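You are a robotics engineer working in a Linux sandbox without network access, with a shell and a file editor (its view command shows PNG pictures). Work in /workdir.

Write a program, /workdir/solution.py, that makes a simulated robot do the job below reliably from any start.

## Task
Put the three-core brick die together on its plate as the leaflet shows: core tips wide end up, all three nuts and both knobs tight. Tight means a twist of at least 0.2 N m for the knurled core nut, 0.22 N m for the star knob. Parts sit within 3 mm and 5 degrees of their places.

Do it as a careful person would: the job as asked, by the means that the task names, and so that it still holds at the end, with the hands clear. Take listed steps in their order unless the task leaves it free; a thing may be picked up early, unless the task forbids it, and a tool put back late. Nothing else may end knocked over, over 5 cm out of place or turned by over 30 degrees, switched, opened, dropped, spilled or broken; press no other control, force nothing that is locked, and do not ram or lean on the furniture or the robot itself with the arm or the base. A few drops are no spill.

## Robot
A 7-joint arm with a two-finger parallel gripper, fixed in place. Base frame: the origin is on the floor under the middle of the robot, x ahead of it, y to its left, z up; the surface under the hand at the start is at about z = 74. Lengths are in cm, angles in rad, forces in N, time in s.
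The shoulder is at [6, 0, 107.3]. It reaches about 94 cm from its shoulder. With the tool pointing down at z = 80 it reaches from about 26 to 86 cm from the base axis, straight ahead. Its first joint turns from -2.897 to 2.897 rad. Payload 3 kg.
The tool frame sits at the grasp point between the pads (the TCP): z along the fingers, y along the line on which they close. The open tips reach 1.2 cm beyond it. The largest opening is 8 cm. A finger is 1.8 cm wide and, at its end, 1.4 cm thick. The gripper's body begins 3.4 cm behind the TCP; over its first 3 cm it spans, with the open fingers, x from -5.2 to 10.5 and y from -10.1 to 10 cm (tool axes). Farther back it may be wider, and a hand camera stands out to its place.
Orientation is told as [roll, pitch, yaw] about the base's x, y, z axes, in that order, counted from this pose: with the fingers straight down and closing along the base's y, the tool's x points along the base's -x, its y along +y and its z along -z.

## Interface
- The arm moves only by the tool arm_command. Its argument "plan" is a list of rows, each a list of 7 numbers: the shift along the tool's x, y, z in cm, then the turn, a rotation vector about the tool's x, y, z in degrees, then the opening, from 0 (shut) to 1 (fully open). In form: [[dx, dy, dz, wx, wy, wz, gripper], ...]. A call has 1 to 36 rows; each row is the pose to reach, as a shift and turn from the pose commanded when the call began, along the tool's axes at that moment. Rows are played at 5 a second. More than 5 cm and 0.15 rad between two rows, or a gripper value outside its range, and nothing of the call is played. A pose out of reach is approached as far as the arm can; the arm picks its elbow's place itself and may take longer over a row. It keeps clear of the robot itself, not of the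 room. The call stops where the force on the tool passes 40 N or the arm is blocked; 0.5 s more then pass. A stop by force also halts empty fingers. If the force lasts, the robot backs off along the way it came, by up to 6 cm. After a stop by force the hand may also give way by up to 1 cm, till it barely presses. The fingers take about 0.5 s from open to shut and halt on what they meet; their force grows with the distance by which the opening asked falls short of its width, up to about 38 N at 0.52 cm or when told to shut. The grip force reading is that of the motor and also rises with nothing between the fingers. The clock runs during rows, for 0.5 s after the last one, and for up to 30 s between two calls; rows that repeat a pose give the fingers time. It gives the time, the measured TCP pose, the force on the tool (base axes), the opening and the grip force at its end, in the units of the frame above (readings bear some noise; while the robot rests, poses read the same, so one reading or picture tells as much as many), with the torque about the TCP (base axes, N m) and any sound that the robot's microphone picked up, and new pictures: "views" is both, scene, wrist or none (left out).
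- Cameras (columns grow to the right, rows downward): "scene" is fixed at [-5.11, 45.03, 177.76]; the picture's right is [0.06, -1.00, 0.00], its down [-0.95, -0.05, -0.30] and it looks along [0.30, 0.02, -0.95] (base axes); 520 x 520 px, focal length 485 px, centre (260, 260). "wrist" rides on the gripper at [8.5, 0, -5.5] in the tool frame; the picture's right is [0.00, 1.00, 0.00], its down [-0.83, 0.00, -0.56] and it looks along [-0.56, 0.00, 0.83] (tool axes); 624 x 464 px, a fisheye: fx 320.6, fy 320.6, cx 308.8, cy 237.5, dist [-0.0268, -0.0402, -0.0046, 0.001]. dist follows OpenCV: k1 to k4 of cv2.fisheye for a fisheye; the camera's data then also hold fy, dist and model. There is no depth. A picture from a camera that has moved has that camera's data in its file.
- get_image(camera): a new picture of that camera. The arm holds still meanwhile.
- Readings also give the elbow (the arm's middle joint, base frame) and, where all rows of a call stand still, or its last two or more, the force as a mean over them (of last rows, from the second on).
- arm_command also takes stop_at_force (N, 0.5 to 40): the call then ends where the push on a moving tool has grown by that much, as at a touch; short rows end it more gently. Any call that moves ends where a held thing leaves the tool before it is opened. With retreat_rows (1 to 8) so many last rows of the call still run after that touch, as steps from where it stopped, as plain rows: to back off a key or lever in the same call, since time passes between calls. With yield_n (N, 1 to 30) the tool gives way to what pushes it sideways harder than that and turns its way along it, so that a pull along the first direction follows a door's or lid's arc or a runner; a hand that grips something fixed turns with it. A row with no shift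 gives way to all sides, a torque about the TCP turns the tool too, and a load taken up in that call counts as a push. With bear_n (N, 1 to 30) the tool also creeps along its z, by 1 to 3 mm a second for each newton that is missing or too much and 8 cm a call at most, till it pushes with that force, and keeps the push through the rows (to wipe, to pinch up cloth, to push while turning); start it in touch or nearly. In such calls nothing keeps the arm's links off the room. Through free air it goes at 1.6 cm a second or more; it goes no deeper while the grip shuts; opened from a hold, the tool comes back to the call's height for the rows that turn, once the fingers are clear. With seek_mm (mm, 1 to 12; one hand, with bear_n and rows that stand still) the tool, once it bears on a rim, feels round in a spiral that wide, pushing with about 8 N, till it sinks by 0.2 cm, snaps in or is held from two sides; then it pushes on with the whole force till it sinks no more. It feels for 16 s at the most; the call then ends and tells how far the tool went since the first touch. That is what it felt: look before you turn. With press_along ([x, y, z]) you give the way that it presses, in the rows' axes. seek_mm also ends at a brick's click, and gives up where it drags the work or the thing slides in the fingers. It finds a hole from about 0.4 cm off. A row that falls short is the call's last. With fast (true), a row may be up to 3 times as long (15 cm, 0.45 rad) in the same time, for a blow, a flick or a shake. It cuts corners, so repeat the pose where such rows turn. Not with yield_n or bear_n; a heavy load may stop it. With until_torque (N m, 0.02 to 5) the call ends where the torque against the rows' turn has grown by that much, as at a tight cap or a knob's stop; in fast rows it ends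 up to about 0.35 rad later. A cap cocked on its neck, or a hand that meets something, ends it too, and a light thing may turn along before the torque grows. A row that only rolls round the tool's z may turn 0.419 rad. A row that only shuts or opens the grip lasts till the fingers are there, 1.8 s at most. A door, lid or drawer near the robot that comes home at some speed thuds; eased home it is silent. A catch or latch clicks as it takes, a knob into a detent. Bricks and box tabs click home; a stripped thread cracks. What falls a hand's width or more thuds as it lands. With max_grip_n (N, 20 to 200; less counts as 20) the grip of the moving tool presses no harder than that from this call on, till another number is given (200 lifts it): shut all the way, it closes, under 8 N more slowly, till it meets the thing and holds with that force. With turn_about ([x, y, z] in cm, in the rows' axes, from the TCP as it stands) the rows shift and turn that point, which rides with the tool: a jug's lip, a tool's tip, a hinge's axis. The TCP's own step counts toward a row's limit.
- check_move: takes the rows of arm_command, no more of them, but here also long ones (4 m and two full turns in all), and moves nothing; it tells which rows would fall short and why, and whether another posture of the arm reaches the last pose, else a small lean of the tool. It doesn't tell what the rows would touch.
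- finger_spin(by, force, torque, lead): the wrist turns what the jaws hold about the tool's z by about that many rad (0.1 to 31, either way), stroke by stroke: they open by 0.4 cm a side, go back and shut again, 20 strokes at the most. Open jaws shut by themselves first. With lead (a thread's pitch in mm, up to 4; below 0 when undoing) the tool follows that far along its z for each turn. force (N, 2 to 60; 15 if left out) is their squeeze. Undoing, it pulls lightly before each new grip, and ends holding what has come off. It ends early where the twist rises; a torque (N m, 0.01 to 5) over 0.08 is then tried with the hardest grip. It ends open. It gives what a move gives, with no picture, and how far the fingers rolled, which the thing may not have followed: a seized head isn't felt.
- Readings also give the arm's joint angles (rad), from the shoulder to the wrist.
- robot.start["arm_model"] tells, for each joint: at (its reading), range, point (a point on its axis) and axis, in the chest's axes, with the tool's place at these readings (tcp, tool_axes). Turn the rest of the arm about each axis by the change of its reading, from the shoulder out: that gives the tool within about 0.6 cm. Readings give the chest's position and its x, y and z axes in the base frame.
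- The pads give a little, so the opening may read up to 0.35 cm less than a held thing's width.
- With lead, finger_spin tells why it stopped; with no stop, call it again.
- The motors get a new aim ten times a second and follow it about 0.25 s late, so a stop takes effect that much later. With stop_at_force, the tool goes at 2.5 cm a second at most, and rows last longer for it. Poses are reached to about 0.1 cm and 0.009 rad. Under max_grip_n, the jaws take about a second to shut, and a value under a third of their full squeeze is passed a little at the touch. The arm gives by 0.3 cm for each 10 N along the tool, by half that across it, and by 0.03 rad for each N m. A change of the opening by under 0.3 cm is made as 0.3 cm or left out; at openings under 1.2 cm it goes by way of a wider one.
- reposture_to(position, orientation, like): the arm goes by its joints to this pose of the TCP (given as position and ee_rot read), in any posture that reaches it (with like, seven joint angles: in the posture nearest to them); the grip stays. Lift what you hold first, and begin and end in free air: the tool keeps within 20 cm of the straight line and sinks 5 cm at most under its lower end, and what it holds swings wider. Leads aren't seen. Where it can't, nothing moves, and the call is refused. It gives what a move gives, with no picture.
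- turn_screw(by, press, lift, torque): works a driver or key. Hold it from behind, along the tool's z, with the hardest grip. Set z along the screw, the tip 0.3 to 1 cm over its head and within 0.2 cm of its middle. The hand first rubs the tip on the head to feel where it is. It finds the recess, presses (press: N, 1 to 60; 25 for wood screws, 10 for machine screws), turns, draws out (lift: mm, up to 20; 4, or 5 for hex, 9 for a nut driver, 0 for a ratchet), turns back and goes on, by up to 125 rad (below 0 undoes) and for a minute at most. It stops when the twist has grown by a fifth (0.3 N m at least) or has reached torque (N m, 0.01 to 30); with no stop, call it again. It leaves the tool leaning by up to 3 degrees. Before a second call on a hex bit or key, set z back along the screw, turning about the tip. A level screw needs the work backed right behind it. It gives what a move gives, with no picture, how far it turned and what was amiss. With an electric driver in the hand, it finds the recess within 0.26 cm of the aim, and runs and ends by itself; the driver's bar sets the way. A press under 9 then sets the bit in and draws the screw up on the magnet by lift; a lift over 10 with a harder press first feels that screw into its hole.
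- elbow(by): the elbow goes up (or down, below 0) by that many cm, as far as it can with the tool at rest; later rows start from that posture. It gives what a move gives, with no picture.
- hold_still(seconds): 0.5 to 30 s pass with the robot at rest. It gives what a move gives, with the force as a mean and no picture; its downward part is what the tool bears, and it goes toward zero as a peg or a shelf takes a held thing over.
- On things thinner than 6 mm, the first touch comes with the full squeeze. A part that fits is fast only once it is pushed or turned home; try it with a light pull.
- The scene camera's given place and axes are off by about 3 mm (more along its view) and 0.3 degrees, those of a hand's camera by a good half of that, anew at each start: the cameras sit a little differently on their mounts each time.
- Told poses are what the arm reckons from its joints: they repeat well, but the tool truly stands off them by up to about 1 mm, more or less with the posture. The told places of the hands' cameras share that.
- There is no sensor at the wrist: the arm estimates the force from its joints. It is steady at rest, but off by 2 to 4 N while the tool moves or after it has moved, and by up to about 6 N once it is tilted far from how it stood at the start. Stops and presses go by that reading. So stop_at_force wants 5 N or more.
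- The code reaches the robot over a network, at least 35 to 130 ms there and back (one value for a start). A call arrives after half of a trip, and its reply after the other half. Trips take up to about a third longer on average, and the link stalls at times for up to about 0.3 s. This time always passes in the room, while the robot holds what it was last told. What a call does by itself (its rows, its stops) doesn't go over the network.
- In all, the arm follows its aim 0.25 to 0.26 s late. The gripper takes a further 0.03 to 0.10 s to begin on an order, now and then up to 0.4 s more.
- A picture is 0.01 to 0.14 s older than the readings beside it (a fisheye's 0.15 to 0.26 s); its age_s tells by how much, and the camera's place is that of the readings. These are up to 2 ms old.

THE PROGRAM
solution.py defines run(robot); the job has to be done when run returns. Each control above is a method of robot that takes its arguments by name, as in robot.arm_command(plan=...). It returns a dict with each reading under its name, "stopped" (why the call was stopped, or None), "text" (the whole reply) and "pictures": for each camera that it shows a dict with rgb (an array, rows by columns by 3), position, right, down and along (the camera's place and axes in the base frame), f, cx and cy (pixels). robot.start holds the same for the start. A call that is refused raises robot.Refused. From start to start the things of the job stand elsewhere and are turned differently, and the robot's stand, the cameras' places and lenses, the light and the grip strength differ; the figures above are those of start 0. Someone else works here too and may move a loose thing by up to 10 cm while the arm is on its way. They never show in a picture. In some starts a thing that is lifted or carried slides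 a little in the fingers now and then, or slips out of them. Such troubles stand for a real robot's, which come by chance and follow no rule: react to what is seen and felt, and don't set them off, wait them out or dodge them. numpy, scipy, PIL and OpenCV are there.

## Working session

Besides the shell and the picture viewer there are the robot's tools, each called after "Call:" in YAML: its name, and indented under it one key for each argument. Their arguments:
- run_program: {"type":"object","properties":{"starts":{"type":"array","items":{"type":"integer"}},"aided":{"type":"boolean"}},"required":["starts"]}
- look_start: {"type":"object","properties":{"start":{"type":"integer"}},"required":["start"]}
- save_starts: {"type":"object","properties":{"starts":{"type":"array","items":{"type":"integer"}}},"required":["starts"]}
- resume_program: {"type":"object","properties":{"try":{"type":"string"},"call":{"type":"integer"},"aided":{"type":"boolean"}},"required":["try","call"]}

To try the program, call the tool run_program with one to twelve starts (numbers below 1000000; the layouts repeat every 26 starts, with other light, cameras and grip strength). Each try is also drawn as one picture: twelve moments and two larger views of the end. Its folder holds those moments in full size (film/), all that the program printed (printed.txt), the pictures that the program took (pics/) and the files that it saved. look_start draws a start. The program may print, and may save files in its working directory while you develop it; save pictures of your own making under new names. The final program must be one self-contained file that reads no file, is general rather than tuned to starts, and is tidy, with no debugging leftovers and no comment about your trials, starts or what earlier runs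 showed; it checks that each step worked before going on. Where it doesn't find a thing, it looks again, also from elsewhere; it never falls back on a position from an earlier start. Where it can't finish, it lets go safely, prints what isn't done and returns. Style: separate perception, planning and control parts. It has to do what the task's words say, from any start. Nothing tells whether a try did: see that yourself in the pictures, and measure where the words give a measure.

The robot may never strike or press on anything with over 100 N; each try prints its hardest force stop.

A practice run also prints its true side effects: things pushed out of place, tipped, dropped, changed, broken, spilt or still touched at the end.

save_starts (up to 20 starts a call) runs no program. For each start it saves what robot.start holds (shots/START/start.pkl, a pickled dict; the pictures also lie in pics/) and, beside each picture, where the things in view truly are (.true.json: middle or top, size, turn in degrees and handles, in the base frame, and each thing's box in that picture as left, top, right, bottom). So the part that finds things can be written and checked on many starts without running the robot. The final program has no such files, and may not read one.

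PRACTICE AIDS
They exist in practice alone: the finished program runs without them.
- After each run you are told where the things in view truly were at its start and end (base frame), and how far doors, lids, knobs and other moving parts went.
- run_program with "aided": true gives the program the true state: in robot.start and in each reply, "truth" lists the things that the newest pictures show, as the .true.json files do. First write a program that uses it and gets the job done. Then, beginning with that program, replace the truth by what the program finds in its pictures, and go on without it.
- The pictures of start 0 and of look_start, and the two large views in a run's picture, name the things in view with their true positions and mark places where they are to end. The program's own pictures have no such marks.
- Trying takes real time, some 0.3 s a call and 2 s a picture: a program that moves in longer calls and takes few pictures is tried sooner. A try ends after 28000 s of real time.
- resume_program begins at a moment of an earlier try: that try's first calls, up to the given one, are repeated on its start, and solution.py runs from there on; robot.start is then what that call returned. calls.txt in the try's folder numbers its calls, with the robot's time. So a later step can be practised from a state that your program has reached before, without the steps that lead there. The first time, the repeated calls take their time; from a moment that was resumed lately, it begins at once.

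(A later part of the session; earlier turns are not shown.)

```bash
cd /workdir; cat src/60_job*
```

```text
# =============================================================================
# Control: the job
# =============================================================================

SURVEY_Z = 105.0
SURVEY_SPOTS = ((-26, -9), (26, -9), (0, -9), (30, 8), (-30, 8), (0, 8), (46, -6), (-46, -6))
SURVEY_YAWS = (0.0, 1.6, -1.2)
HOME_GAP = 0.16
TRIES = 8


class Job:
    """Finds the parts and mounts them one by one, checking each before the next."""

    def __init__(self, robot):
        self.robot = robot
        self.arm = Arm(robot)
        self.bench = None
        self.held = None
        self.in_hand = None

    # Getting about and looking round

    def travel(self, goal):
        """Takes the hand, and what it holds, to a pose over whatever stands in the way."""
        arm, bench = self.arm, self.bench
        body, step = hand_points(max(arm.opening, arm.width)), 3.0
        if self.held:
            body, step = np.vstack([body, apply(self.in_hand, part_points(self.held))]), 1.2
        if bench:
            relief = Relief(bench.models(), 1.5, TABLE_Z + bench.tallest_loose() - 0.6)
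        else:
            relief = Relief([], 0, SURVEY_Z - 3)
        unhindered = arm.move(plan_route(arm.aim, arm.wrist_turn, goal, body, relief, step), 1.3 * step)
        if not unhindered or arm.miss(goal) > 0.3 and not (arm.move([goal], step) and arm.miss(goal) < 0.4):
            if bench:
                bench.failures.append(goal)
            raise Setback("the arm did not get to its goal")

    def look_from(self, place, yaw, lean=0.0):
        """A view from near a place; from wherever the arm has got to, if it falls short."""
        try:
            self.travel(hand_pose(within_reach(place, 72), yaw, lean))
        except Slipped:
            raise
        except Setback as setback:
            print(setback)
        return self.arm.look()

    def find_plate(self, guesses):
        """Looks for the plate at each guess, and then to both sides of the last."""
        sides = [SHOULDER + 55 * heading(bearing(guesses[-1]) + side) for side in (0.5, -0.5, 1, -1)]
        for guess in guesses + sides:
            away = bearing(guess)
            view = self.look_from(np.r_[(guess - 6 * heading(away))[:2], SURVEY_Z], away, 0.25)
            for plate in detect(view, [PLATE], guess, 25):
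                note('plate', plate.score, plate.place)  #dev
                behind = plate.pose[:3, 1] @ heading(bearing(plate.place)) > 0
                return Thing(PLATE, plate.footing @ flat_pose(0, 0, 0, 0 if behind else math.pi))
        raise Stuck("the plate was not found")

    def survey(self):
        """Finds the plate and the leaflet, calibrates the wrist camera, and finds the parts."""
        scene = View(self.robot.start["pictures"]["scene"])
        middle = scene.on_level(scene.centre, TABLE_Z)
        plate = self.find_plate([thing.place for thing in detect(scene, [PLATE], middle, 35)] + [middle])
        away = yaw_of(plate.pose) + math.pi / 2
        view = self.look_from(apply(plate.pose, (0, 3, SURVEY_Z - TABLE_Z)), away, 0.2)
        leaflet = detect_leaflet(view, plate) or Thing(LEAFLET, plate.pose @ flat_pose(0, 18, 0))
        self.bench = Bench(plate, leaflet)
        yaws = away + np.array([-1.3, -0.4, 0.6, 1.6])
        views = [self.look_from(plate.place + 3 * heading(yaw) + (0, 0, 16), yaw) for yaw in yaws]
        self.arm.mount_error, plate.pose = calibrate_mount(views, PLATE.shape, plate.pose)
        note('leaflet', tw(inverse(plate.pose) @ leaflet.pose), 'mount', self.arm.mount_error, 'plate', repr(to_twist(plate.pose).round(4).tolist()).replace(',', ''))  #dev
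        self.search(SURVEY_SPOTS, 0.0, lambda: all(self.bench.sure_of(k) >= self.bench.wanted(k) for k in PARTS))

    def search(self, spots, yaw, done):
        """Looks over the table from above one spot after another, until done."""
        bench = self.bench
        yaw += yaw_of(bench.plate.pose) + math.pi / 2
        for spot in spots:
            if done():
                return
            above = apply(bench.plate.pose, (*spot, 26))
            bench.update(self.look_from(above, yaw, 0.2), above + 5 * heading(yaw), 27)
            note('  survey', spot, [len(bench.of_kind(k)) for k in PARTS])  #dev

    def search_for(self, kind, round_number):
        """Looks for a missing part, which may have fallen over, from the nearest spots first."""
        bench = self.bench
        here = apply(inverse(bench.plate.pose), self.arm.tool[:3, 3])
        if round_number:
            bench.fallen.add(kind)
        spots = [tuple(here[:2])] + sorted(SURVEY_SPOTS, key=lambda spot: distance(spot, here))
        self.search(spots, SURVEY_YAWS[round_number % len(SURVEY_YAWS)], lambda: bench.sure_of(kind))

    def fit_plate(self, view, seat):
        """The plate as this view shows it, most true to the seat; follows it if it has been moved."""
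        bench = self.bench
        shape, frame = bench.assembly(), bench.plate.pose @ seat.pose
        freedom = np.array([0.15, 0.15, 0.08, 0.002, 0.002, 0.004])
        fit = fit_pose([view], shape, bench.plate.pose, freedom, (), (5, 3, 2, 2), frame)
        note('      plate %.2f' % fit.support, fit.count, tw(inverse(frame) @ fit.pose @ seat.pose))  #dev
        if fit.support > 0.45:
            return fit.pose
        wide = fit_pose([view], shape, bench.plate.pose, freedom * (5, 5, 1, 1, 1, 8), (), (20, 12, 8, 5, 3, 2), frame)
        if wide.support > max(0.5, fit.support + 0.15):
            bench.plate = Thing(PLATE, wide.pose)
            return wide.pose
        if fit.support > 0.3:
            return fit.pose
        bench.plate = self.find_plate([bench.plate.place])
        raise Setback("the plate is not where it was")

    # Taking a part and putting it down

    def choose(self, kind):
        """The best grip or push for a part of this kind; looks for one if none is known."""
        bench = self.bench
        for round_number in range(len(SURVEY_YAWS) + 1):
            self.search_for(kind, round_number)
            plan = plan_handling(bench, bench.of_kind(kind), self.arm.yaw)
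            if plan and bench.failures_like(plan.tool) <= round_number:
                return plan
            for thing in bench.of_kind(kind):
                thing.score = min(thing.score, SURE_SCORE)
        raise Stuck(f"no {kind.name} was found that can be gripped")

    def approach(self, kind):
        """Goes to look at a loose part from close by; gives the grip or push for it, and the view."""
        arm, bench, confirmed = self.arm, self.bench, None
        for _ in range(TRIES):
            plan = self.choose(kind)
            note('  ', type(plan).__name__, plan.thing.place, 'rest', kind.rests.index(plan.thing.rest), 'r %.0f' % distance(plan.thing.place, SHOULDER), 'turn %.2f' % wrist_turn(plan.tool), hand_angles(plan.tool)[1:], 'open', plan.opening, 'regrips', getattr(plan, 'regrips', 0), 'cost %.1f' % getattr(plan, 'cost', 0))  #dev
            seen_before = plan.thing is confirmed
            arm.opening = plan.opening
            self.travel(raised(plan.tool, LOOK_HEIGHT))
            view = arm.look()
            bench.update(view, plan.thing.place, 13)
            confirmed = bench.nearest(kind, plan.thing.place, 1.5)
            note('      seen', confirmed and (round(float(confirmed.score), 2), kind.rests.index(confirmed.rest), confirmed.place - plan.thing.place))  #dev
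            if confirmed is None:
                bench.failures.append(plan.tool)
            plan = confirmed and plan_handling(bench, [confirmed], arm.yaw)
            if plan and arm.miss(raised(plan.tool, LOOK_HEIGHT)) < 5:
                return plan, view
            if plan and seen_before:
                self.travel(raised(plan.tool, LOOK_HEIGHT))
                return plan, view
        raise Setback(f"the {kind.name} was not where it had been seen")

    def lower_fingers(self, plan):
        arm = self.arm
        arm.opening = plan.opening
        arm.move([raised(plan.tool, 5)] * 2, 1.5)
        if not arm.move([plan.tool], 0.5, stop_at_force=12) or arm.miss(plan.tool) > 0.5:
            raise Setback(f"the fingers did not get down to the {plan.thing.kind.name}")

    def slide(self, push):
        arm = self.arm
        self.lower_fingers(push)
        arm.move([push.end], 0.5, stop_at_force=20)
        way = unit(push.end[:3, 3] - push.tool[:3, 3])
        push.thing.pose = shifted(push.thing.pose, (arm.tool[:3, 3] - push.tool[:3, 3] - 0.5 * way) * (1, 1, 0))
        arm.move([shifted(arm.aim, -0.4 * way)], 0.5)
        arm.rise(LOOK_HEIGHT)

    def take(self, grip, view):
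        arm, bench, thing = self.arm, self.bench, grip.thing
        kind = thing.kind
        self.lower_fingers(grip)
        bench.loose.remove(thing)
        close, others = arm.look(), bench.models()
        freedom = np.array([0.3, 0.3, 0.1, 0, 0, 0.03 * bool(thing.rest.period)])
        fit = fit_pose([view, close], kind.shape, thing.pose, freedom, others, (4, 3, 2, 2), thing.footing)
        still = fit_pose([close], kind.shape, fit.pose, freedom / 10, others, (2,), thing.footing)
        note('      at part %.2f %.2f' % (fit.support, still.support), tw(inverse(thing.pose) @ fit.pose))  #dev
        if still.support < 0.3:
            raise Setback(f"the {kind.name} is not between the fingers")
        arm.shut()
        note('      width', arm.width, grip.width)  #dev
        if not -0.45 < arm.width - grip.width < 0.3:
            arm.open(grip.opening)
            raise Setback(f"the fingers did not shut on the {kind.name}")
        self.held, self.in_hand = kind, settle_in_jaws(kind, inverse(close.tool) @ fit.pose)

    def let_go(self):
        self.held = None
        self.arm.open(self.arm.width + 1.4)

    def look_at_held(self):
        """Finds how the part sits in the jaws; gives the view, and whether the part was made out."""
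        view = self.arm.look()
        fit = fit_in_hand(view, self.held, self.in_hand)
        self.in_hand = inverse(view.tool) @ fit.pose
        view.hand.append((self.held.shape, fit.pose))
        return view, fit.support > 0.3

    def put_aside(self):
        """Sets the held part down on a free place within easy reach, as upright as the hand can."""
        arm, bench, kind, hover = self.arm, self.bench, self.held, None
        for _ in range(4):
            plan = plan_putting_down(bench, kind, self.in_hand, arm.tool)
            if plan is None:
                raise Stuck(f"there is no free place for the {kind.name}")
            put, thing = plan
            note('   aside', thing.place, 'rest', kind.rests.index(thing.rest), 'turn %.2f' % wrist_turn(put), hand_angles(put)[1:], plan_landing(kind, self.in_hand))  #dev
            arrived, hover = hover is not None and arm.miss(raised(put, 3)) < 3, raised(put, 3)
            if arrived:
                break
            self.travel(hover)
            bench.update(self.look_at_held()[0], thing.place, 12)
        arm.move([raised(put, 1.5)] * 2, 0.5)
        arm.move([raised(put, -0.1)], 0.3, stop_at_force=10)
        note('      put %.2f' % (arm.tool - put)[2, 3])  #dev
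        self.let_go()
        bench.loose.append(thing)
        if thing.rest is not kind.upright:
            bench.fallen.add(kind)
        arm.rise(LOOK_HEIGHT)

    def fetch(self, kind):
        """Gets a part of this kind into a grip for mounting, by way of better places if need be."""
        for _ in range(TRIES):
            plan, view = self.approach(kind)
            self.bench.failures.append(plan.tool)
            if isinstance(plan, Push):
                self.slide(plan)
                continue
            self.take(plan, view)
            self.bench.failures.pop()
            dev_hook(self, plan)  #dev
            if not plan.regrips:
                return
            self.put_aside()
        raise Setback(f"the {kind.name} could not be gripped upright")

    # Mounting

    def offset(self, home):
        """Where the held part is, counted from the pose home."""
        return (inverse(home) @ self.arm.tool @ self.in_hand)[:3, 3]

    def aim_at(self, seat):
        """Looks at the held part and the plate; gives the plate's pose and the part's on its seat."""
        view, made_out = self.look_at_held()
        pitch = math.acos(min(1.0, -self.in_hand[2, 2]))
        if not made_out or pitch > (0.05 if seat.thread else 0.1):
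            raise Askew(f"the {seat.kind.name} sits askew in the fingers")
        plate = self.fit_plate(view, seat)
        return plate, turned_like(plate @ seat.pose, seat.kind, view.tool @ self.in_hand)

    def press_home(self, seat, plate, home):
        """Lowers the held part over its guides, feeling for them where it is held up."""
        arm, poses = self.arm, way_in(seat, plate, home, self.in_hand)
        arm.move([poses[0]] * 2, 0.5)
        arm.move(poses[1:], 0.3, stop_at_force=14)
        gaps = [math.inf, self.offset(home)[2] - seat.thread]
        note('      down %.2f' % gaps[-1], arm.reply['ft_force'], self.offset(home))  #dev
        while HOME_GAP < gaps[-1] < gaps[-2] - 0.1:
            arm.feel_in()
            gaps.append(self.offset(home)[2] - seat.thread)
            note('      felt %.2f' % gaps[-1], arm.reply['ft_force'], self.offset(home))  #dev
        return gaps[-1] <= HOME_GAP

    def insert(self, seat):
        """Brings the held part down on its seat, or on to its thread; gives the seat's pose."""
        arm, bench = self.arm, self.bench
        for tries_left in (3, 2, 1, 0):
            offset = self.offset(bench.plate.pose @ seat.pose)
            if math.hypot(*offset[:2]) < 0.8 and offset[2] < seat.guide + 0.3:
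                _, home = self.aim_at(seat)
                if self.offset(home)[2] - seat.thread <= HOME_GAP and math.hypot(*self.offset(home)[:2]) < 0.3:
                    return home
                arm.move([raised(arm.aim, seat.guide + HEADROOM - offset[2])], 0.5)
            if tries_left:
                home = bench.plate.pose @ plan_mounting(bench, seat, self.in_hand, arm.yaw)
                self.travel(raised(way_in(seat, bench.plate.pose, home, self.in_hand)[0], HEADROOM - 0.4))
                plate, home = self.aim_at(seat)
                if self.press_home(seat, plate, home):
                    return home
        raise Askew(f"the {seat.kind.name} did not go on to its seat")

    def tighten(self, kind, home):
        """Screws the part home until it takes the torque."""
        arm = self.arm
        for _ in range(6):
            tight = arm.screw()
            if arm.width < 0.8 * kind.size[0]:
                raise Slipped("the part is no longer between the fingers")
            self.held = None
            if tight:
                return
            arm.move([hand_pose(apply(home, (0, 0, kind.grip_z + 0.35)), arm.yaw)] * 2, 0.5, stop_at_force=12)
        raise Setback(f"the {kind.name} did not become tight")

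    def find_on_seat(self, seat):
        """The part that is on a seat or its guides, and whether it is down; looks from two sides."""
        arm, bench, kind = self.arm, self.bench, seat.kind
        above = apply(bench.plate.pose @ seat.pose, (0, 0, kind.grip_z + LOOK_HEIGHT))
        yaw, caught = yaw_of(bench.plate.pose) + math.pi / 2, None
        for swing in (None, 0.7, -0.7):
            if swing or distance(arm.tool[:3, 3], above) > 4:
                self.travel(hand_pose(above, yaw + (swing or 0)))
            view = arm.look()
            plate = self.fit_plate(view, seat)
            fit = fit_on_seat(view, kind, plate @ seat.pose, seat.guide, [(bench.assembly(), plate)])
            off = to_twist(inverse(plate @ seat.pose) @ fit.pose)
            note('      sits %.2f' % fit.support, fit.count, tw(from_twist(off)))  #dev
            if fit.support > 0.5 and np.abs(off[:3]).max() < 0.2:
                return Thing(kind, fit.pose, fit.support), True
            if fit.support > 0.6:
                caught = Thing(kind, fit.pose, 1.0)
        return caught, False

    def look_for_lost(self, seat):
        """Looks for a part that has left the fingers: on the table around, and on its seat."""
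        arm, bench, place = self.arm, self.bench, self.arm.tool[:3, 3]
        note('   slipped at', arm.reply['time'], place, 'plate frame', apply(inverse(bench.plate.pose), place))  #dev
        self.held = None
        bench.fallen.add(seat.kind)
        arm.rise(max(2.0, TABLE_Z + 16 - place[2]))
        arm.open(FULL_OPENING)
        yaw = bearing(place)
        bench.update(self.look_from(np.r_[(place + 3 * heading(yaw))[:2], TABLE_Z + 18], yaw), place, 20)
        if distance(place, apply(bench.plate.pose, seat.pose[:3, 3])) < 5:
            bench.loose += filter(None, self.find_on_seat(seat)[:1])

    def try_to_mount(self, seat, setback):
        """One try at a step, after mending what the last setback left behind."""
        arm, bench, kind = self.arm, self.bench, seat.kind
        if isinstance(setback, Slipped):
            self.look_for_lost(seat)
        elif isinstance(setback, Askew):
            self.put_aside()
        elif setback and not self.held:
            arm.rise(LOOK_HEIGHT)
            bench.update(arm.look(), arm.tool[:3, 3], 13)
        if not self.held:
            self.fetch(kind)
        home = self.insert(seat)
        if seat.thread:
            self.tighten(kind, home)
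        else:
            self.let_go()
        arm.rise(LOOK_HEIGHT)
        part, down = self.find_on_seat(seat)
        if part is None:
            raise Slipped("the part is not on its seat")
        if not down:
            bench.loose.append(part)
            raise Setback(f"the {kind.name} is not down on its seat")

    def mount(self, seat):
        last_setback = None
        for _ in range(TRIES):
            try:
                self.try_to_mount(seat, last_setback)
                return self.bench.fill(seat)
            except Setback as setback:
                print(f"Trying again at the {seat.kind.name}: {setback}.")
                note('SETBACK', setback)  #dev
                last_setback = setback
        raise Stuck(f"the {seat.kind.name} could not be mounted")

    def work(self):
        self.survey()
        dev_skip(self)  #dev
        for seat in list(self.bench.open_seats):
            note(seat.kind.name, seat.pose[:2, 3], 't', self.arm.reply['time'])  #dev
            self.mount(seat)

    def withdraw(self):
        """Sets down whatever is still in the hand, and takes the hand clear."""
        if self.held and self.arm.held_width:
            with suppress(Setback, Stuck):
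                self.put_aside()
        with suppress(Setback):
            self.arm.rise(8)


def run(robot):
    job = Job(robot)
    try:
        job.work()
        print("The die is assembled, with its nuts and knobs tight.")
    except (Stuck, Setback, robot.Refused) as trouble:
        seats = job.bench.open_seats if job.bench else leaflet_steps()
        print(f"Stopped: {trouble}. Not mounted: {', '.join(seat.kind.name for seat in seats)}.")
    job.withdraw()
```

```bash
cd /workdir; cat src/45_plan.py src/40_bench.py
```

```text
# =============================================================================
# Planning: reach, clearance, grips and routes
# =============================================================================

SHOULDER = np.array([6.0, 0.0, 107.3])
ARM_SPAN, WRIST_LENGTH, WRIST_OFFSET = 71.9, 20.7, 8.8
NEAREST_REACH = 24.0
WRIST_RANGE = (-1.75, 3.3)
FULL_OPENING = 8.0
HEADROOM = 1.2
LOOK_HEIGHT = 7.0
ROW_TURN = 0.13


def bearing(place):
    return azimuth(place - SHOULDER)


def wrist_turn(tool):
    """The hand's yaw counted from the arm's own direction."""
    middle = sum(WRIST_RANGE) / 2
    return middle + wrap(hand_angles(tool)[0] - bearing(tool[:3, 3]) - middle)


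def spare_reach(tool):
    """By how much the arm could still stretch at this pose; negative where it is out of reach."""
    place, axis = tool[:3, 3], tool[:3, 2]
    radius, outward = distance(place, SHOULDER), axis @ heading(bearing(place))
    if not WRIST_RANGE[0] < wrist_turn(tool) < WRIST_RANGE[1] or outward > radius / 110:
        return -1.0
    inward = SHOULDER - (place - WRIST_LENGTH * axis)
    wrist = inward - WRIST_OFFSET * unit(inward - (inward @ axis) * axis)
    return min(ARM_SPAN - np.linalg.norm(wrist), radius - NEAREST_REACH + 3)


def within_reach(place, farthest):
    """The nearest place that is neither too close to the arm's foot nor beyond farthest."""
    radius = np.clip(distance(place, SHOULDER), NEAREST_REACH + 4, farthest)
    return np.r_[(SHOULDER + radius * heading(bearing(place)))[:2], place[2]]


class Relief:
    """The height of whatever stands on the table, each thing grown sideways by a margin."""
    CELL, HALF = 0.2, 110.0

    def __init__(self, models, margin, floor=TABLE_Z):
        side = int(2 * self.HALF / self.CELL)
        self.heights = np.full((side, side), floor, np.float32)
        hulls = [apply(place, hull) for shape, place in models for hull in shape.hulls]
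        for hull in sorted(hulls, key=lambda hull: hull[:, 2].max()):
            cv2.fillConvexPoly(self.heights, cv2.convexHull(self.cells(hull)), max(floor, hull[:, 2].max()))
        disc = cv2.getStructuringElement(cv2.MORPH_ELLIPSE, (2 * round(margin / self.CELL) + 1,) * 2)
        self.heights = cv2.dilate(self.heights, disc)

    def cells(self, points):
        cells = np.round((points[:, :2] + self.HALF) / self.CELL)
        return cells.clip(0, len(self.heights) - 1).astype(np.int32)

    def clearance(self, points):
        columns, rows = self.cells(points).T
        return float((points[:, 2] - self.heights[rows, columns]).min())


HAND_BODY = np.vstack([block_surface(low, high, step) for low, high, step in (
    ((-1.9, -10.1, -5.4), (1.9, 10.1, -3.4), 0.7), ((-3.0, -10.4, -11), (3.0, 10.4, -5.4), 1.5),
    ((-5.3, -1.9, -9), (0, 1.9, -4.5), 0.7), ((0, -2, -9), (7.5, 2, -5.3), 0.7),
    ((7.5, -2, -9), (10.6, 2, -4.7), 0.7), ((-6, -6, -26), (6, 6, -11), 3.0))])


@lru_cache(maxsize=32)
def hand_points(opening):
    return np.vstack([HAND_BODY] + [block_surface(*block, 0.5) for block in finger_blocks(opening)])


LEANS = np.arange(-80, 126) / 100
UPS_IN_TOOL = np.c_[np.sin(LEANS), 0 * LEANS, -np.cos(LEANS)]
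HAND_DEPTHS = -(hand_points(0) @ UPS_IN_TOOL.T).min(axis=0)


@dataclass
class Landing:
    """How to put a held part down: the hand's lean and height, and the regrips to get it upright."""
    lean: float
    height: float
    regrips: int
    cost: float


@dataclass
class Grip:
    """A way to take a part, which then has to be put down and taken again regrips times."""
    thing: Thing
    tool: np.ndarray
    opening: float
    width: float
    regrips: int
    cost: float


@dataclass
class Push:
    """A way to slide a part over the table with the finger tips, from tool to end."""
    thing: Thing
    tool: np.ndarray
    opening: float
    end: np.ndarray


def settle_in_jaws(kind, in_hand):
    """How a part lies once the jaws have shut on it: square to the pads and midway between them."""
    across = np.abs(in_hand[1, :3]).argmax()
    if across < 2 and (kind.round or kind is BRIDGE):
        axis, keep = in_hand[:3, 2], (1, 0, 1)
    else:
        axis, keep = in_hand[:3, across], (0, 1, 0)
    normal = np.cross(axis, unit(axis * keep))
    settled = pose(rotation=turn(unit(normal) * math.asin(np.linalg.norm(normal)))) @ in_hand
    return shifted(settled, -apply(settled, kind.middle) * (0, 1, 0))


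def plan_landing(kind, in_hand):
    """The lean of the hand that leaves a held part on the table as near to upright as may be."""
    depths = -(apply(in_hand, kind.corners) @ UPS_IN_TOOL.T).min(axis=0)
    drops = (HAND_DEPTHS + 0.15 - depths).clip(0)
    tilts = kind.angles_to_rests(UPS_IN_TOOL @ in_hand[:3, :3])
    unsafe = (tilts > [rest.settle for rest in kind.rests]) | (drops > 0.35)[:, None]
    regrips = [rest.regrips for rest in kind.rests] + 4 * unsafe
    costs = 8 * tilts + (np.abs(LEANS) + 5 * drops)[:, None]
    i, j = np.unravel_index((costs + 20 * regrips).argmin(), costs.shape)
    return Landing(LEANS[i], depths[i] + drops[i], regrips[i, j], costs[i, j])


def jaw_lines(thing):
    """How the jaws can span a part: their direction, its width there, and the heights in it to grip at."""
    kind, rest, axes = thing.kind, thing.rest, thing.pose[:3, :3].T
    heights = (kind.grip_z,) if rest is kind.upright else kind.turn_z
    if kind is BRIDGE:
        return [(axes[0], ROD_WIDTH, heights)]
    if kind.round and not rest.lying:
        return [(heading(bearing(thing.place) + k * math.pi / 12), kind.size[0], heights) for k in range(12)]
    sideways = unit(np.cross(axes[2], (0, 0, 1))) if kind.round else axes[1]
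    lines = [(sideways, kind.size[1], heights), (axes[2], kind.size[2], (kind.middle[2],))]
    return [line for line in lines if abs(line[0][2]) < (0.3 if kind.round else 0.72)]


def grip_poses(thing):
    """Tool poses that would grip the part: with its width, their awkwardness, and if it can be mounted so."""
    kind, upright, level = thing.kind, thing.rest is thing.kind.upright, thing.pose[2, 2] > 0.999
    leans = (0, 0.15, -0.15, 0.3, -0.3, 0.45, 0.6) if upright else np.arange(-5, 13) / 10
    slides = (0,) if kind.round or kind is BRIDGE else (0, 2.5, -2.5, 4.5, -4.5)
    rolls = (0, 0.2, -0.2, 0.35, -0.35, 0.45, -0.45) if upright and kind in (SHORT_LINER, LONG_LINER) else (0,)
    for across, width, heights in jaw_lines(thing):
        for side, z, lean, roll, slide in product((-1, 1), heights, leans, rolls, slides):
            yaw = azimuth(across) + side * math.pi / 2
            tool = hand_pose(apply(thing.pose, (slide, 0, z)), yaw, lean, roll)
            direct = level and not lean and not roll and abs(slide) <= (0 if kind is CLAMP else 2.5)
            yield tool, width, 3 * abs(lean) + 8 * abs(roll) + 0.5 * abs(slide), direct


def plan_grips(bench, thing, hand_yaw, without=None):
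    """The grips on a part that the arm can reach and that touch nothing else, best first."""
    kind, others = thing.kind, bench.models(without=without or thing)
    snug, roomy = (Relief(others, margin, floor=0) for margin in (0.25, 0.9))
    itself = Relief([thing.model], 0.25, floor=0)
    highest_lift = 0.45 if thing.rest is kind.upright else 0.9
    grips = []
    for tool, width, cost, direct in grip_poses(thing):
        spare = spare_reach(tool)
        lift = max(0.0, TABLE_Z + 0.2 - apply(tool, hand_points(width + 2.2))[:, 2].min())
        tool = raised(tool, lift)
        if spare < 0.3 or lift > highest_lift or itself.clearance(apply(tool, HAND_BODY)) < 0.3:
            continue
        gap = next((gap for gap in (2.2, 1.0) if snug.clearance(apply(tool, hand_points(width + gap))) > 0.3), 0)
        if not gap:
            continue
        landing = None if direct else plan_landing(kind, settle_in_jaws(kind, inverse(tool) @ thing.pose))
        regrips = 0 if direct else 1 + landing.regrips
        sight = np.linspace(thing.place, apply(raised(tool, LOOK_HEIGHT), CAMERA_MOUNT[:3, 3]), 40)
        cost += 0 if direct else 6 * regrips - 3 + landing.cost + lift
        cost += 1.0 * (roomy.clearance(apply(tool, hand_points(width + gap))) < 0.6) + 0.5 * (gap < 2)
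        cost += 1.5 * (snug.clearance(sight) < 0) + max(0, 1.5 - spare) + 3 * bench.failures_like(tool)
        cost += 0.15 * abs(wrist_turn(tool)) + 0.4 * abs(wrap(hand_angles(tool)[0] - hand_yaw))
        if regrips <= thing.rest.regrips + 1:
            grips.append(Grip(thing, tool, width + gap, width, regrips, cost))
    return sorted(grips, key=lambda grip: grip.cost)


def is_handy(bench, thing, without=None):
    """Whether a part can be gripped where it lies, with no regrip just to get it somewhere else."""
    return any(grip.regrips <= thing.rest.regrips for grip in plan_grips(bench, thing, 0, without))


def plan_push(bench, thing):
    """The shortest push that brings a cramped part to where it is handy, or at least can be gripped."""
    kind, size = thing.kind, thing.rest.size
    relief = Relief(bench.models(without=thing), 0.25, floor=0)
    part = apply(thing.pose, part_points(kind))
    sides, second_best = 12 if kind.round else 4, None
    for length, side, back, lean in product((3, 6, 10), range(sides), (0, math.pi), (0, 0.2, -0.2)):
        yaw = yaw_of(thing.footing) + 2 * math.pi * side / sides
        broadside = not kind.round and side % 2
        opening = 6.0 if broadside else 0.4 * size[0] * kind.round
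        behind = (size[1] if broadside else max(size[:2])) / 2 + 1.4
        place = thing.footing[:3, 3] - behind * heading(yaw) + (0, 0, 1.5 + abs(lean))
        start = hand_pose(place, yaw + back, lean)
        shifts = np.linspace(0, length + 0.5, 2 * length)[:, None] * heading(yaw)
        end, pushed = shifted(start, shifts[-1]), Thing(kind, shifted(thing.pose, length * heading(yaw)))
        if min(spare_reach(start), spare_reach(end)) < 0.3 or bench.failures_like(start):
            continue
        hand = apply(start, hand_points(opening))
        if bench.on_open_table(pushed) and all(relief.clearance(hand + shift) > 0.3 for shift in shifts) \
                and all(relief.clearance(part + shift) > -0.1 for shift in shifts[1:]):
            grips = plan_grips(bench, pushed, 0, without=thing)
            if any(grip.regrips <= thing.rest.regrips for grip in grips):
                return Push(thing, start, opening, end)
            second_best = second_best or (Push(thing, start, opening, end) if grips else None)
    return second_best


def plan_handling(bench, things, hand_yaw):
    """The best grip on any of these parts, or a push where that serves better; None if there is neither."""
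    def cost(grip):
        return grip.cost + 0.02 * distance(grip.thing.place, SHOULDER) + 8 * max(0, 0.7 - grip.thing.score)

    grip = min((grip for thing in things for grip in plan_grips(bench, thing, hand_yaw)), key=cost, default=None)
    if grip is None or grip.regrips and grip.thing.kind is CLAMP:
        return next(filter(None, (plan_push(bench, thing) for thing in things)), grip)
    return grip


def plan_putting_down(bench, kind, in_hand, tool):
    """The nearest tool pose that leaves a held part handy on a free place, and the part as it will lie."""
    landing = plan_landing(kind, in_hand)
    relief = Relief(bench.models(), 1.4)
    hand, part = hand_points(kind.size[1] + 2), apply(in_hand, part_points(kind))
    turns = [wrist_turn(tool) if abs(landing.lean) < 0.3 else 0, 1.5, 0, -1.2, 2.8]
    steps = np.arange(-80, 81, 2.0)
    for step in sorted(product(steps, steps), key=lambda step: math.hypot(*step)):
        place = np.r_[tool[:2, 3] + step, TABLE_Z + landing.height]
        if not NEAREST_REACH + 8 < distance(place, SHOULDER) < 77:
            continue
        for turn_of_wrist in turns:
            put = hand_pose(place, bearing(place) + turn_of_wrist, landing.lean)
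            if relief.clearance(apply(put, part)) < -0.05 or relief.clearance(apply(put, hand)) < 0:
                continue
            tilted = Thing(kind, put @ in_hand)
            thing = Thing(kind, tilted.footing @ tilted.rest.pose, 1.0)
            if spare_reach(put) > 1.5 and not bench.failures_like(put) and bench.on_open_table(thing) \
                    and is_handy(bench, thing):
                return put, thing
    return None


def plan_mounting(bench, seat, in_hand, hand_yaw):
    """The seat's pose on the plate, turned so that the hand holds the part there with ease."""
    spins = np.arange(24) * math.pi / 12 if seat.kind.round else (0, math.pi)
    away = yaw_of(bench.plate.pose) + math.pi / 2

    def cost(place):
        tool = bench.plate.pose @ place @ inverse(in_hand)
        yaw = hand_angles(tool)[0]
        return 10 * (spare_reach(tool) < 0) + abs(wrap(yaw - away)) + 0.3 * abs(wrap(yaw - hand_yaw))

    return min((seat.pose @ flat_pose(0, 0, 0, spin) for spin in spins), key=cost)


def turned_like(home, kind, held):
    """A part's pose on its seat, turned as near to the held part's as its symmetry allows."""
    yaw = yaw_of(inverse(home) @ held)
    return home @ flat_pose(0, 0, 0, yaw if kind.round else yaw - wrap(yaw, math.pi))


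def way_in(seat, plate, home, in_hand):
    """Tool poses from above a seat's guides down to a little past where the part stops."""
    offsets = [np.add(seat.dodge, (0, 0, seat.guide + 0.4)), (0, 0, seat.thread - (0.25 if seat.thread else 0.1))]
    if any(seat.dodge):
        offsets[1:1] = [np.add(seat.dodge, (0, 0, POST_HEIGHT - 0.3)), (0, 0, DOWEL_HEIGHT + 0.3)]
    return [shifted(home, plate[:3, :3] @ offset) @ inverse(in_hand) for offset in offsets]


def plan_route(start, start_turn, goal, body, relief, step):
    """Tool poses that go up, across as low as the relief allows for the body's points, and down."""
    first, last = hand_angles(start), hand_angles(goal)
    first[0] = bearing(start[:3, 3]) + start_turn
    last[0] = bearing(goal[:3, 3]) + wrist_turn(goal)
    span, swing = np.linalg.norm(goal[:3, 3] - start[:3, 3]), np.linalg.norm(last - first)
    count = math.ceil(1.4 * max(span / step, swing / ROW_TURN, 0.5))
    shares = (1 - np.cos(np.linspace(0, math.pi, count + 1))) / 2
    poses = []
    for share in shares:
        place = start[:3, 3] + share * (goal[:3, 3] - start[:3, 3])
        place = within_reach(place, math.inf) if 0 < share < 1 else place
        poses.append(hand_pose(place, *(first + share * (last - first))))
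    level = np.array([p[2, 3] for p in poses])
    needed = level + [HEADROOM - relief.clearance(apply(p, body)) for p in poses]
    needed = (needed - (span + 10 * swing) * np.abs(shares[:, None] - shares)).max(axis=1)
    needed = np.minimum(np.maximum.accumulate(needed), np.maximum.accumulate(needed[::-1])[::-1])
    poses = [raised(p, lift) for p, lift in zip(poses, (needed - level).clip(0))]
    return [poses[0], *poses, poses[-1], goal]


# =============================================================================
# Planning: the leaflet's steps and what stands on the bench
# =============================================================================

THREAD_START = 0.8


@dataclass(eq=False)
class Seat:
    """A part's place on the plate.

    On its way down the part passes guides that reach guide above the seat, and keeps
    aside by dodge until it is past the post. It comes to a stop thread above the
    seat, and is screwed home from there.
    """
    kind: Kind
    pose: np.ndarray
    guide: float
    thread: float = 0.0
    dodge: tuple = (0.0, 0.0, 0.0)


def leaflet_steps():
    z = PLATE_HEIGHT - NOTCH_DEPTH
    rod_top, stud_top = z + ROD_TOP, PLATE_HEIGHT + STUD_HEIGHT
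    seats = [Seat(BRIDGE, flat_pose(0, 0, z), NOTCH_DEPTH)]
    z += BRIDGE.size[2]
    for kind, thread in ((SLEEVE, 0), (TIP, 0), (NUT, THREAD_START)):
        seats += [Seat(kind, flat_pose(x, 0, z), rod_top - z, thread) for x in (-CORE_PITCH, 0, CORE_PITCH)]
        z += kind.size[2]
    z, sides = PLATE_HEIGHT, (1, -1)
    seats += [Seat(SHORT_LINER, flat_pose(s * LINER_X, t * WALL_Y, z), STUD_HEIGHT, dodge=(0.2 * s, 0, 0))
              for t in sides for s in sides]
    seats += [Seat(LONG_LINER, flat_pose(s * WALL_X, 0, z, math.pi / 2), CORNER_PIN_HEIGHT) for s in sides]
    z += LONG_LINER.size[2]
    seats += [Seat(CLAMP, flat_pose(0, t * WALL_Y, z), stud_top - z) for t in sides]
    z += CLAMP.size[2]
    seats += [Seat(KNOB, flat_pose(0, t * WALL_Y, z), stud_top - z, THREAD_START) for t in sides]
    return seats


class Bench:
    """The plate with the seats that are filled, the leaflet, and the loose parts last seen.

    Parts of the kinds in fallen may lie in any of their rests; failures holds the
    tool poses that did not work out in the present step.
    """

    def __init__(self, plate, leaflet):
        self.plate, self.leaflet = plate, leaflet
        self.open_seats, self.filled_seats = leaflet_steps(), []
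        self.loose, self.fallen, self.failures = [], set(), []
        self.table = apply(plate.pose, PLATE.corners)[:, :2]

    def fill(self, seat):
        self.open_seats.remove(seat)
        self.filled_seats.append(seat)
        self.failures = []

    def assembly(self):
        """The plate and all that is mounted on it, as one shape."""
        shape = Shape()
        shape.add_shape(PLATE.shape, np.eye(4))
        for seat in self.filled_seats:
            shape.add_shape(seat.kind.shape, seat.pose)
        return shape

    def fixtures(self):
        return [(self.assembly(), self.plate.pose), self.leaflet.model]

    def models(self, without=None):
        return self.fixtures() + [thing.model for thing in self.loose if thing is not without]

    def wanted(self, kind):
        return sum(seat.kind is kind for seat in self.open_seats)

    def of_kind(self, kind):
        return [thing for thing in self.loose if thing.kind is kind]

    def sure_of(self, kind):
        return sum(thing.score > SURE_SCORE for thing in self.of_kind(kind))

    def nearest(self, kind, place, within):
        near = [thing for thing in self.of_kind(kind) if distance(thing.place, place) < within]
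        return min(near, key=lambda thing: distance(thing.place, place), default=None)

    def tallest_loose(self):
        """The height that a part may have which has been moved without being seen."""
        return max([seat.kind.size[2] for seat in self.open_seats], default=0)

    def failures_like(self, tool):
        return sum(np.abs(tool - failure)[:2].max() < 0.4 for failure in self.failures)

    def on_open_table(self, thing):
        """Whether a thing is outside the plate and well inside the table's edge."""
        ends = apply(thing.footing, [(side * thing.rest.size[0] / 2, 0, 0) for side in (-1, 1)])
        inside = min(cv2.pointPolygonTest(self.table, (float(x), float(y)), True) for x, y, _ in ends)
        return inside > (6 if thing.kind.round else 2) and not overlap(thing, self.plate)

    def update(self, view, centre, radius):
        """Replaces what was known about the parts around centre by what the view shows."""
        fixtures = self.fixtures()
        found = detect(view, list(filter(self.wanted, PARTS)), centre, radius, fixtures, self.loose, self.fallen)
        unseen = [old for old in self.loose if distance(old.place, centre) > radius - 1
                  or share_seen(view, old, self.models(without=old)) < 0.5]
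        found = [new for new in found if new.score > 0.65 and share_seen(view, new, fixtures) > 0.5
                 or not any(overlap(new, old) for old in unseen)]
        self.loose = found + [old for old in unseen if not any(overlap(new, old) for new in found)]
        self.table = cv2.convexHull(np.array([*self.table, *table_outline(view)], np.float32))[:, 0]
```

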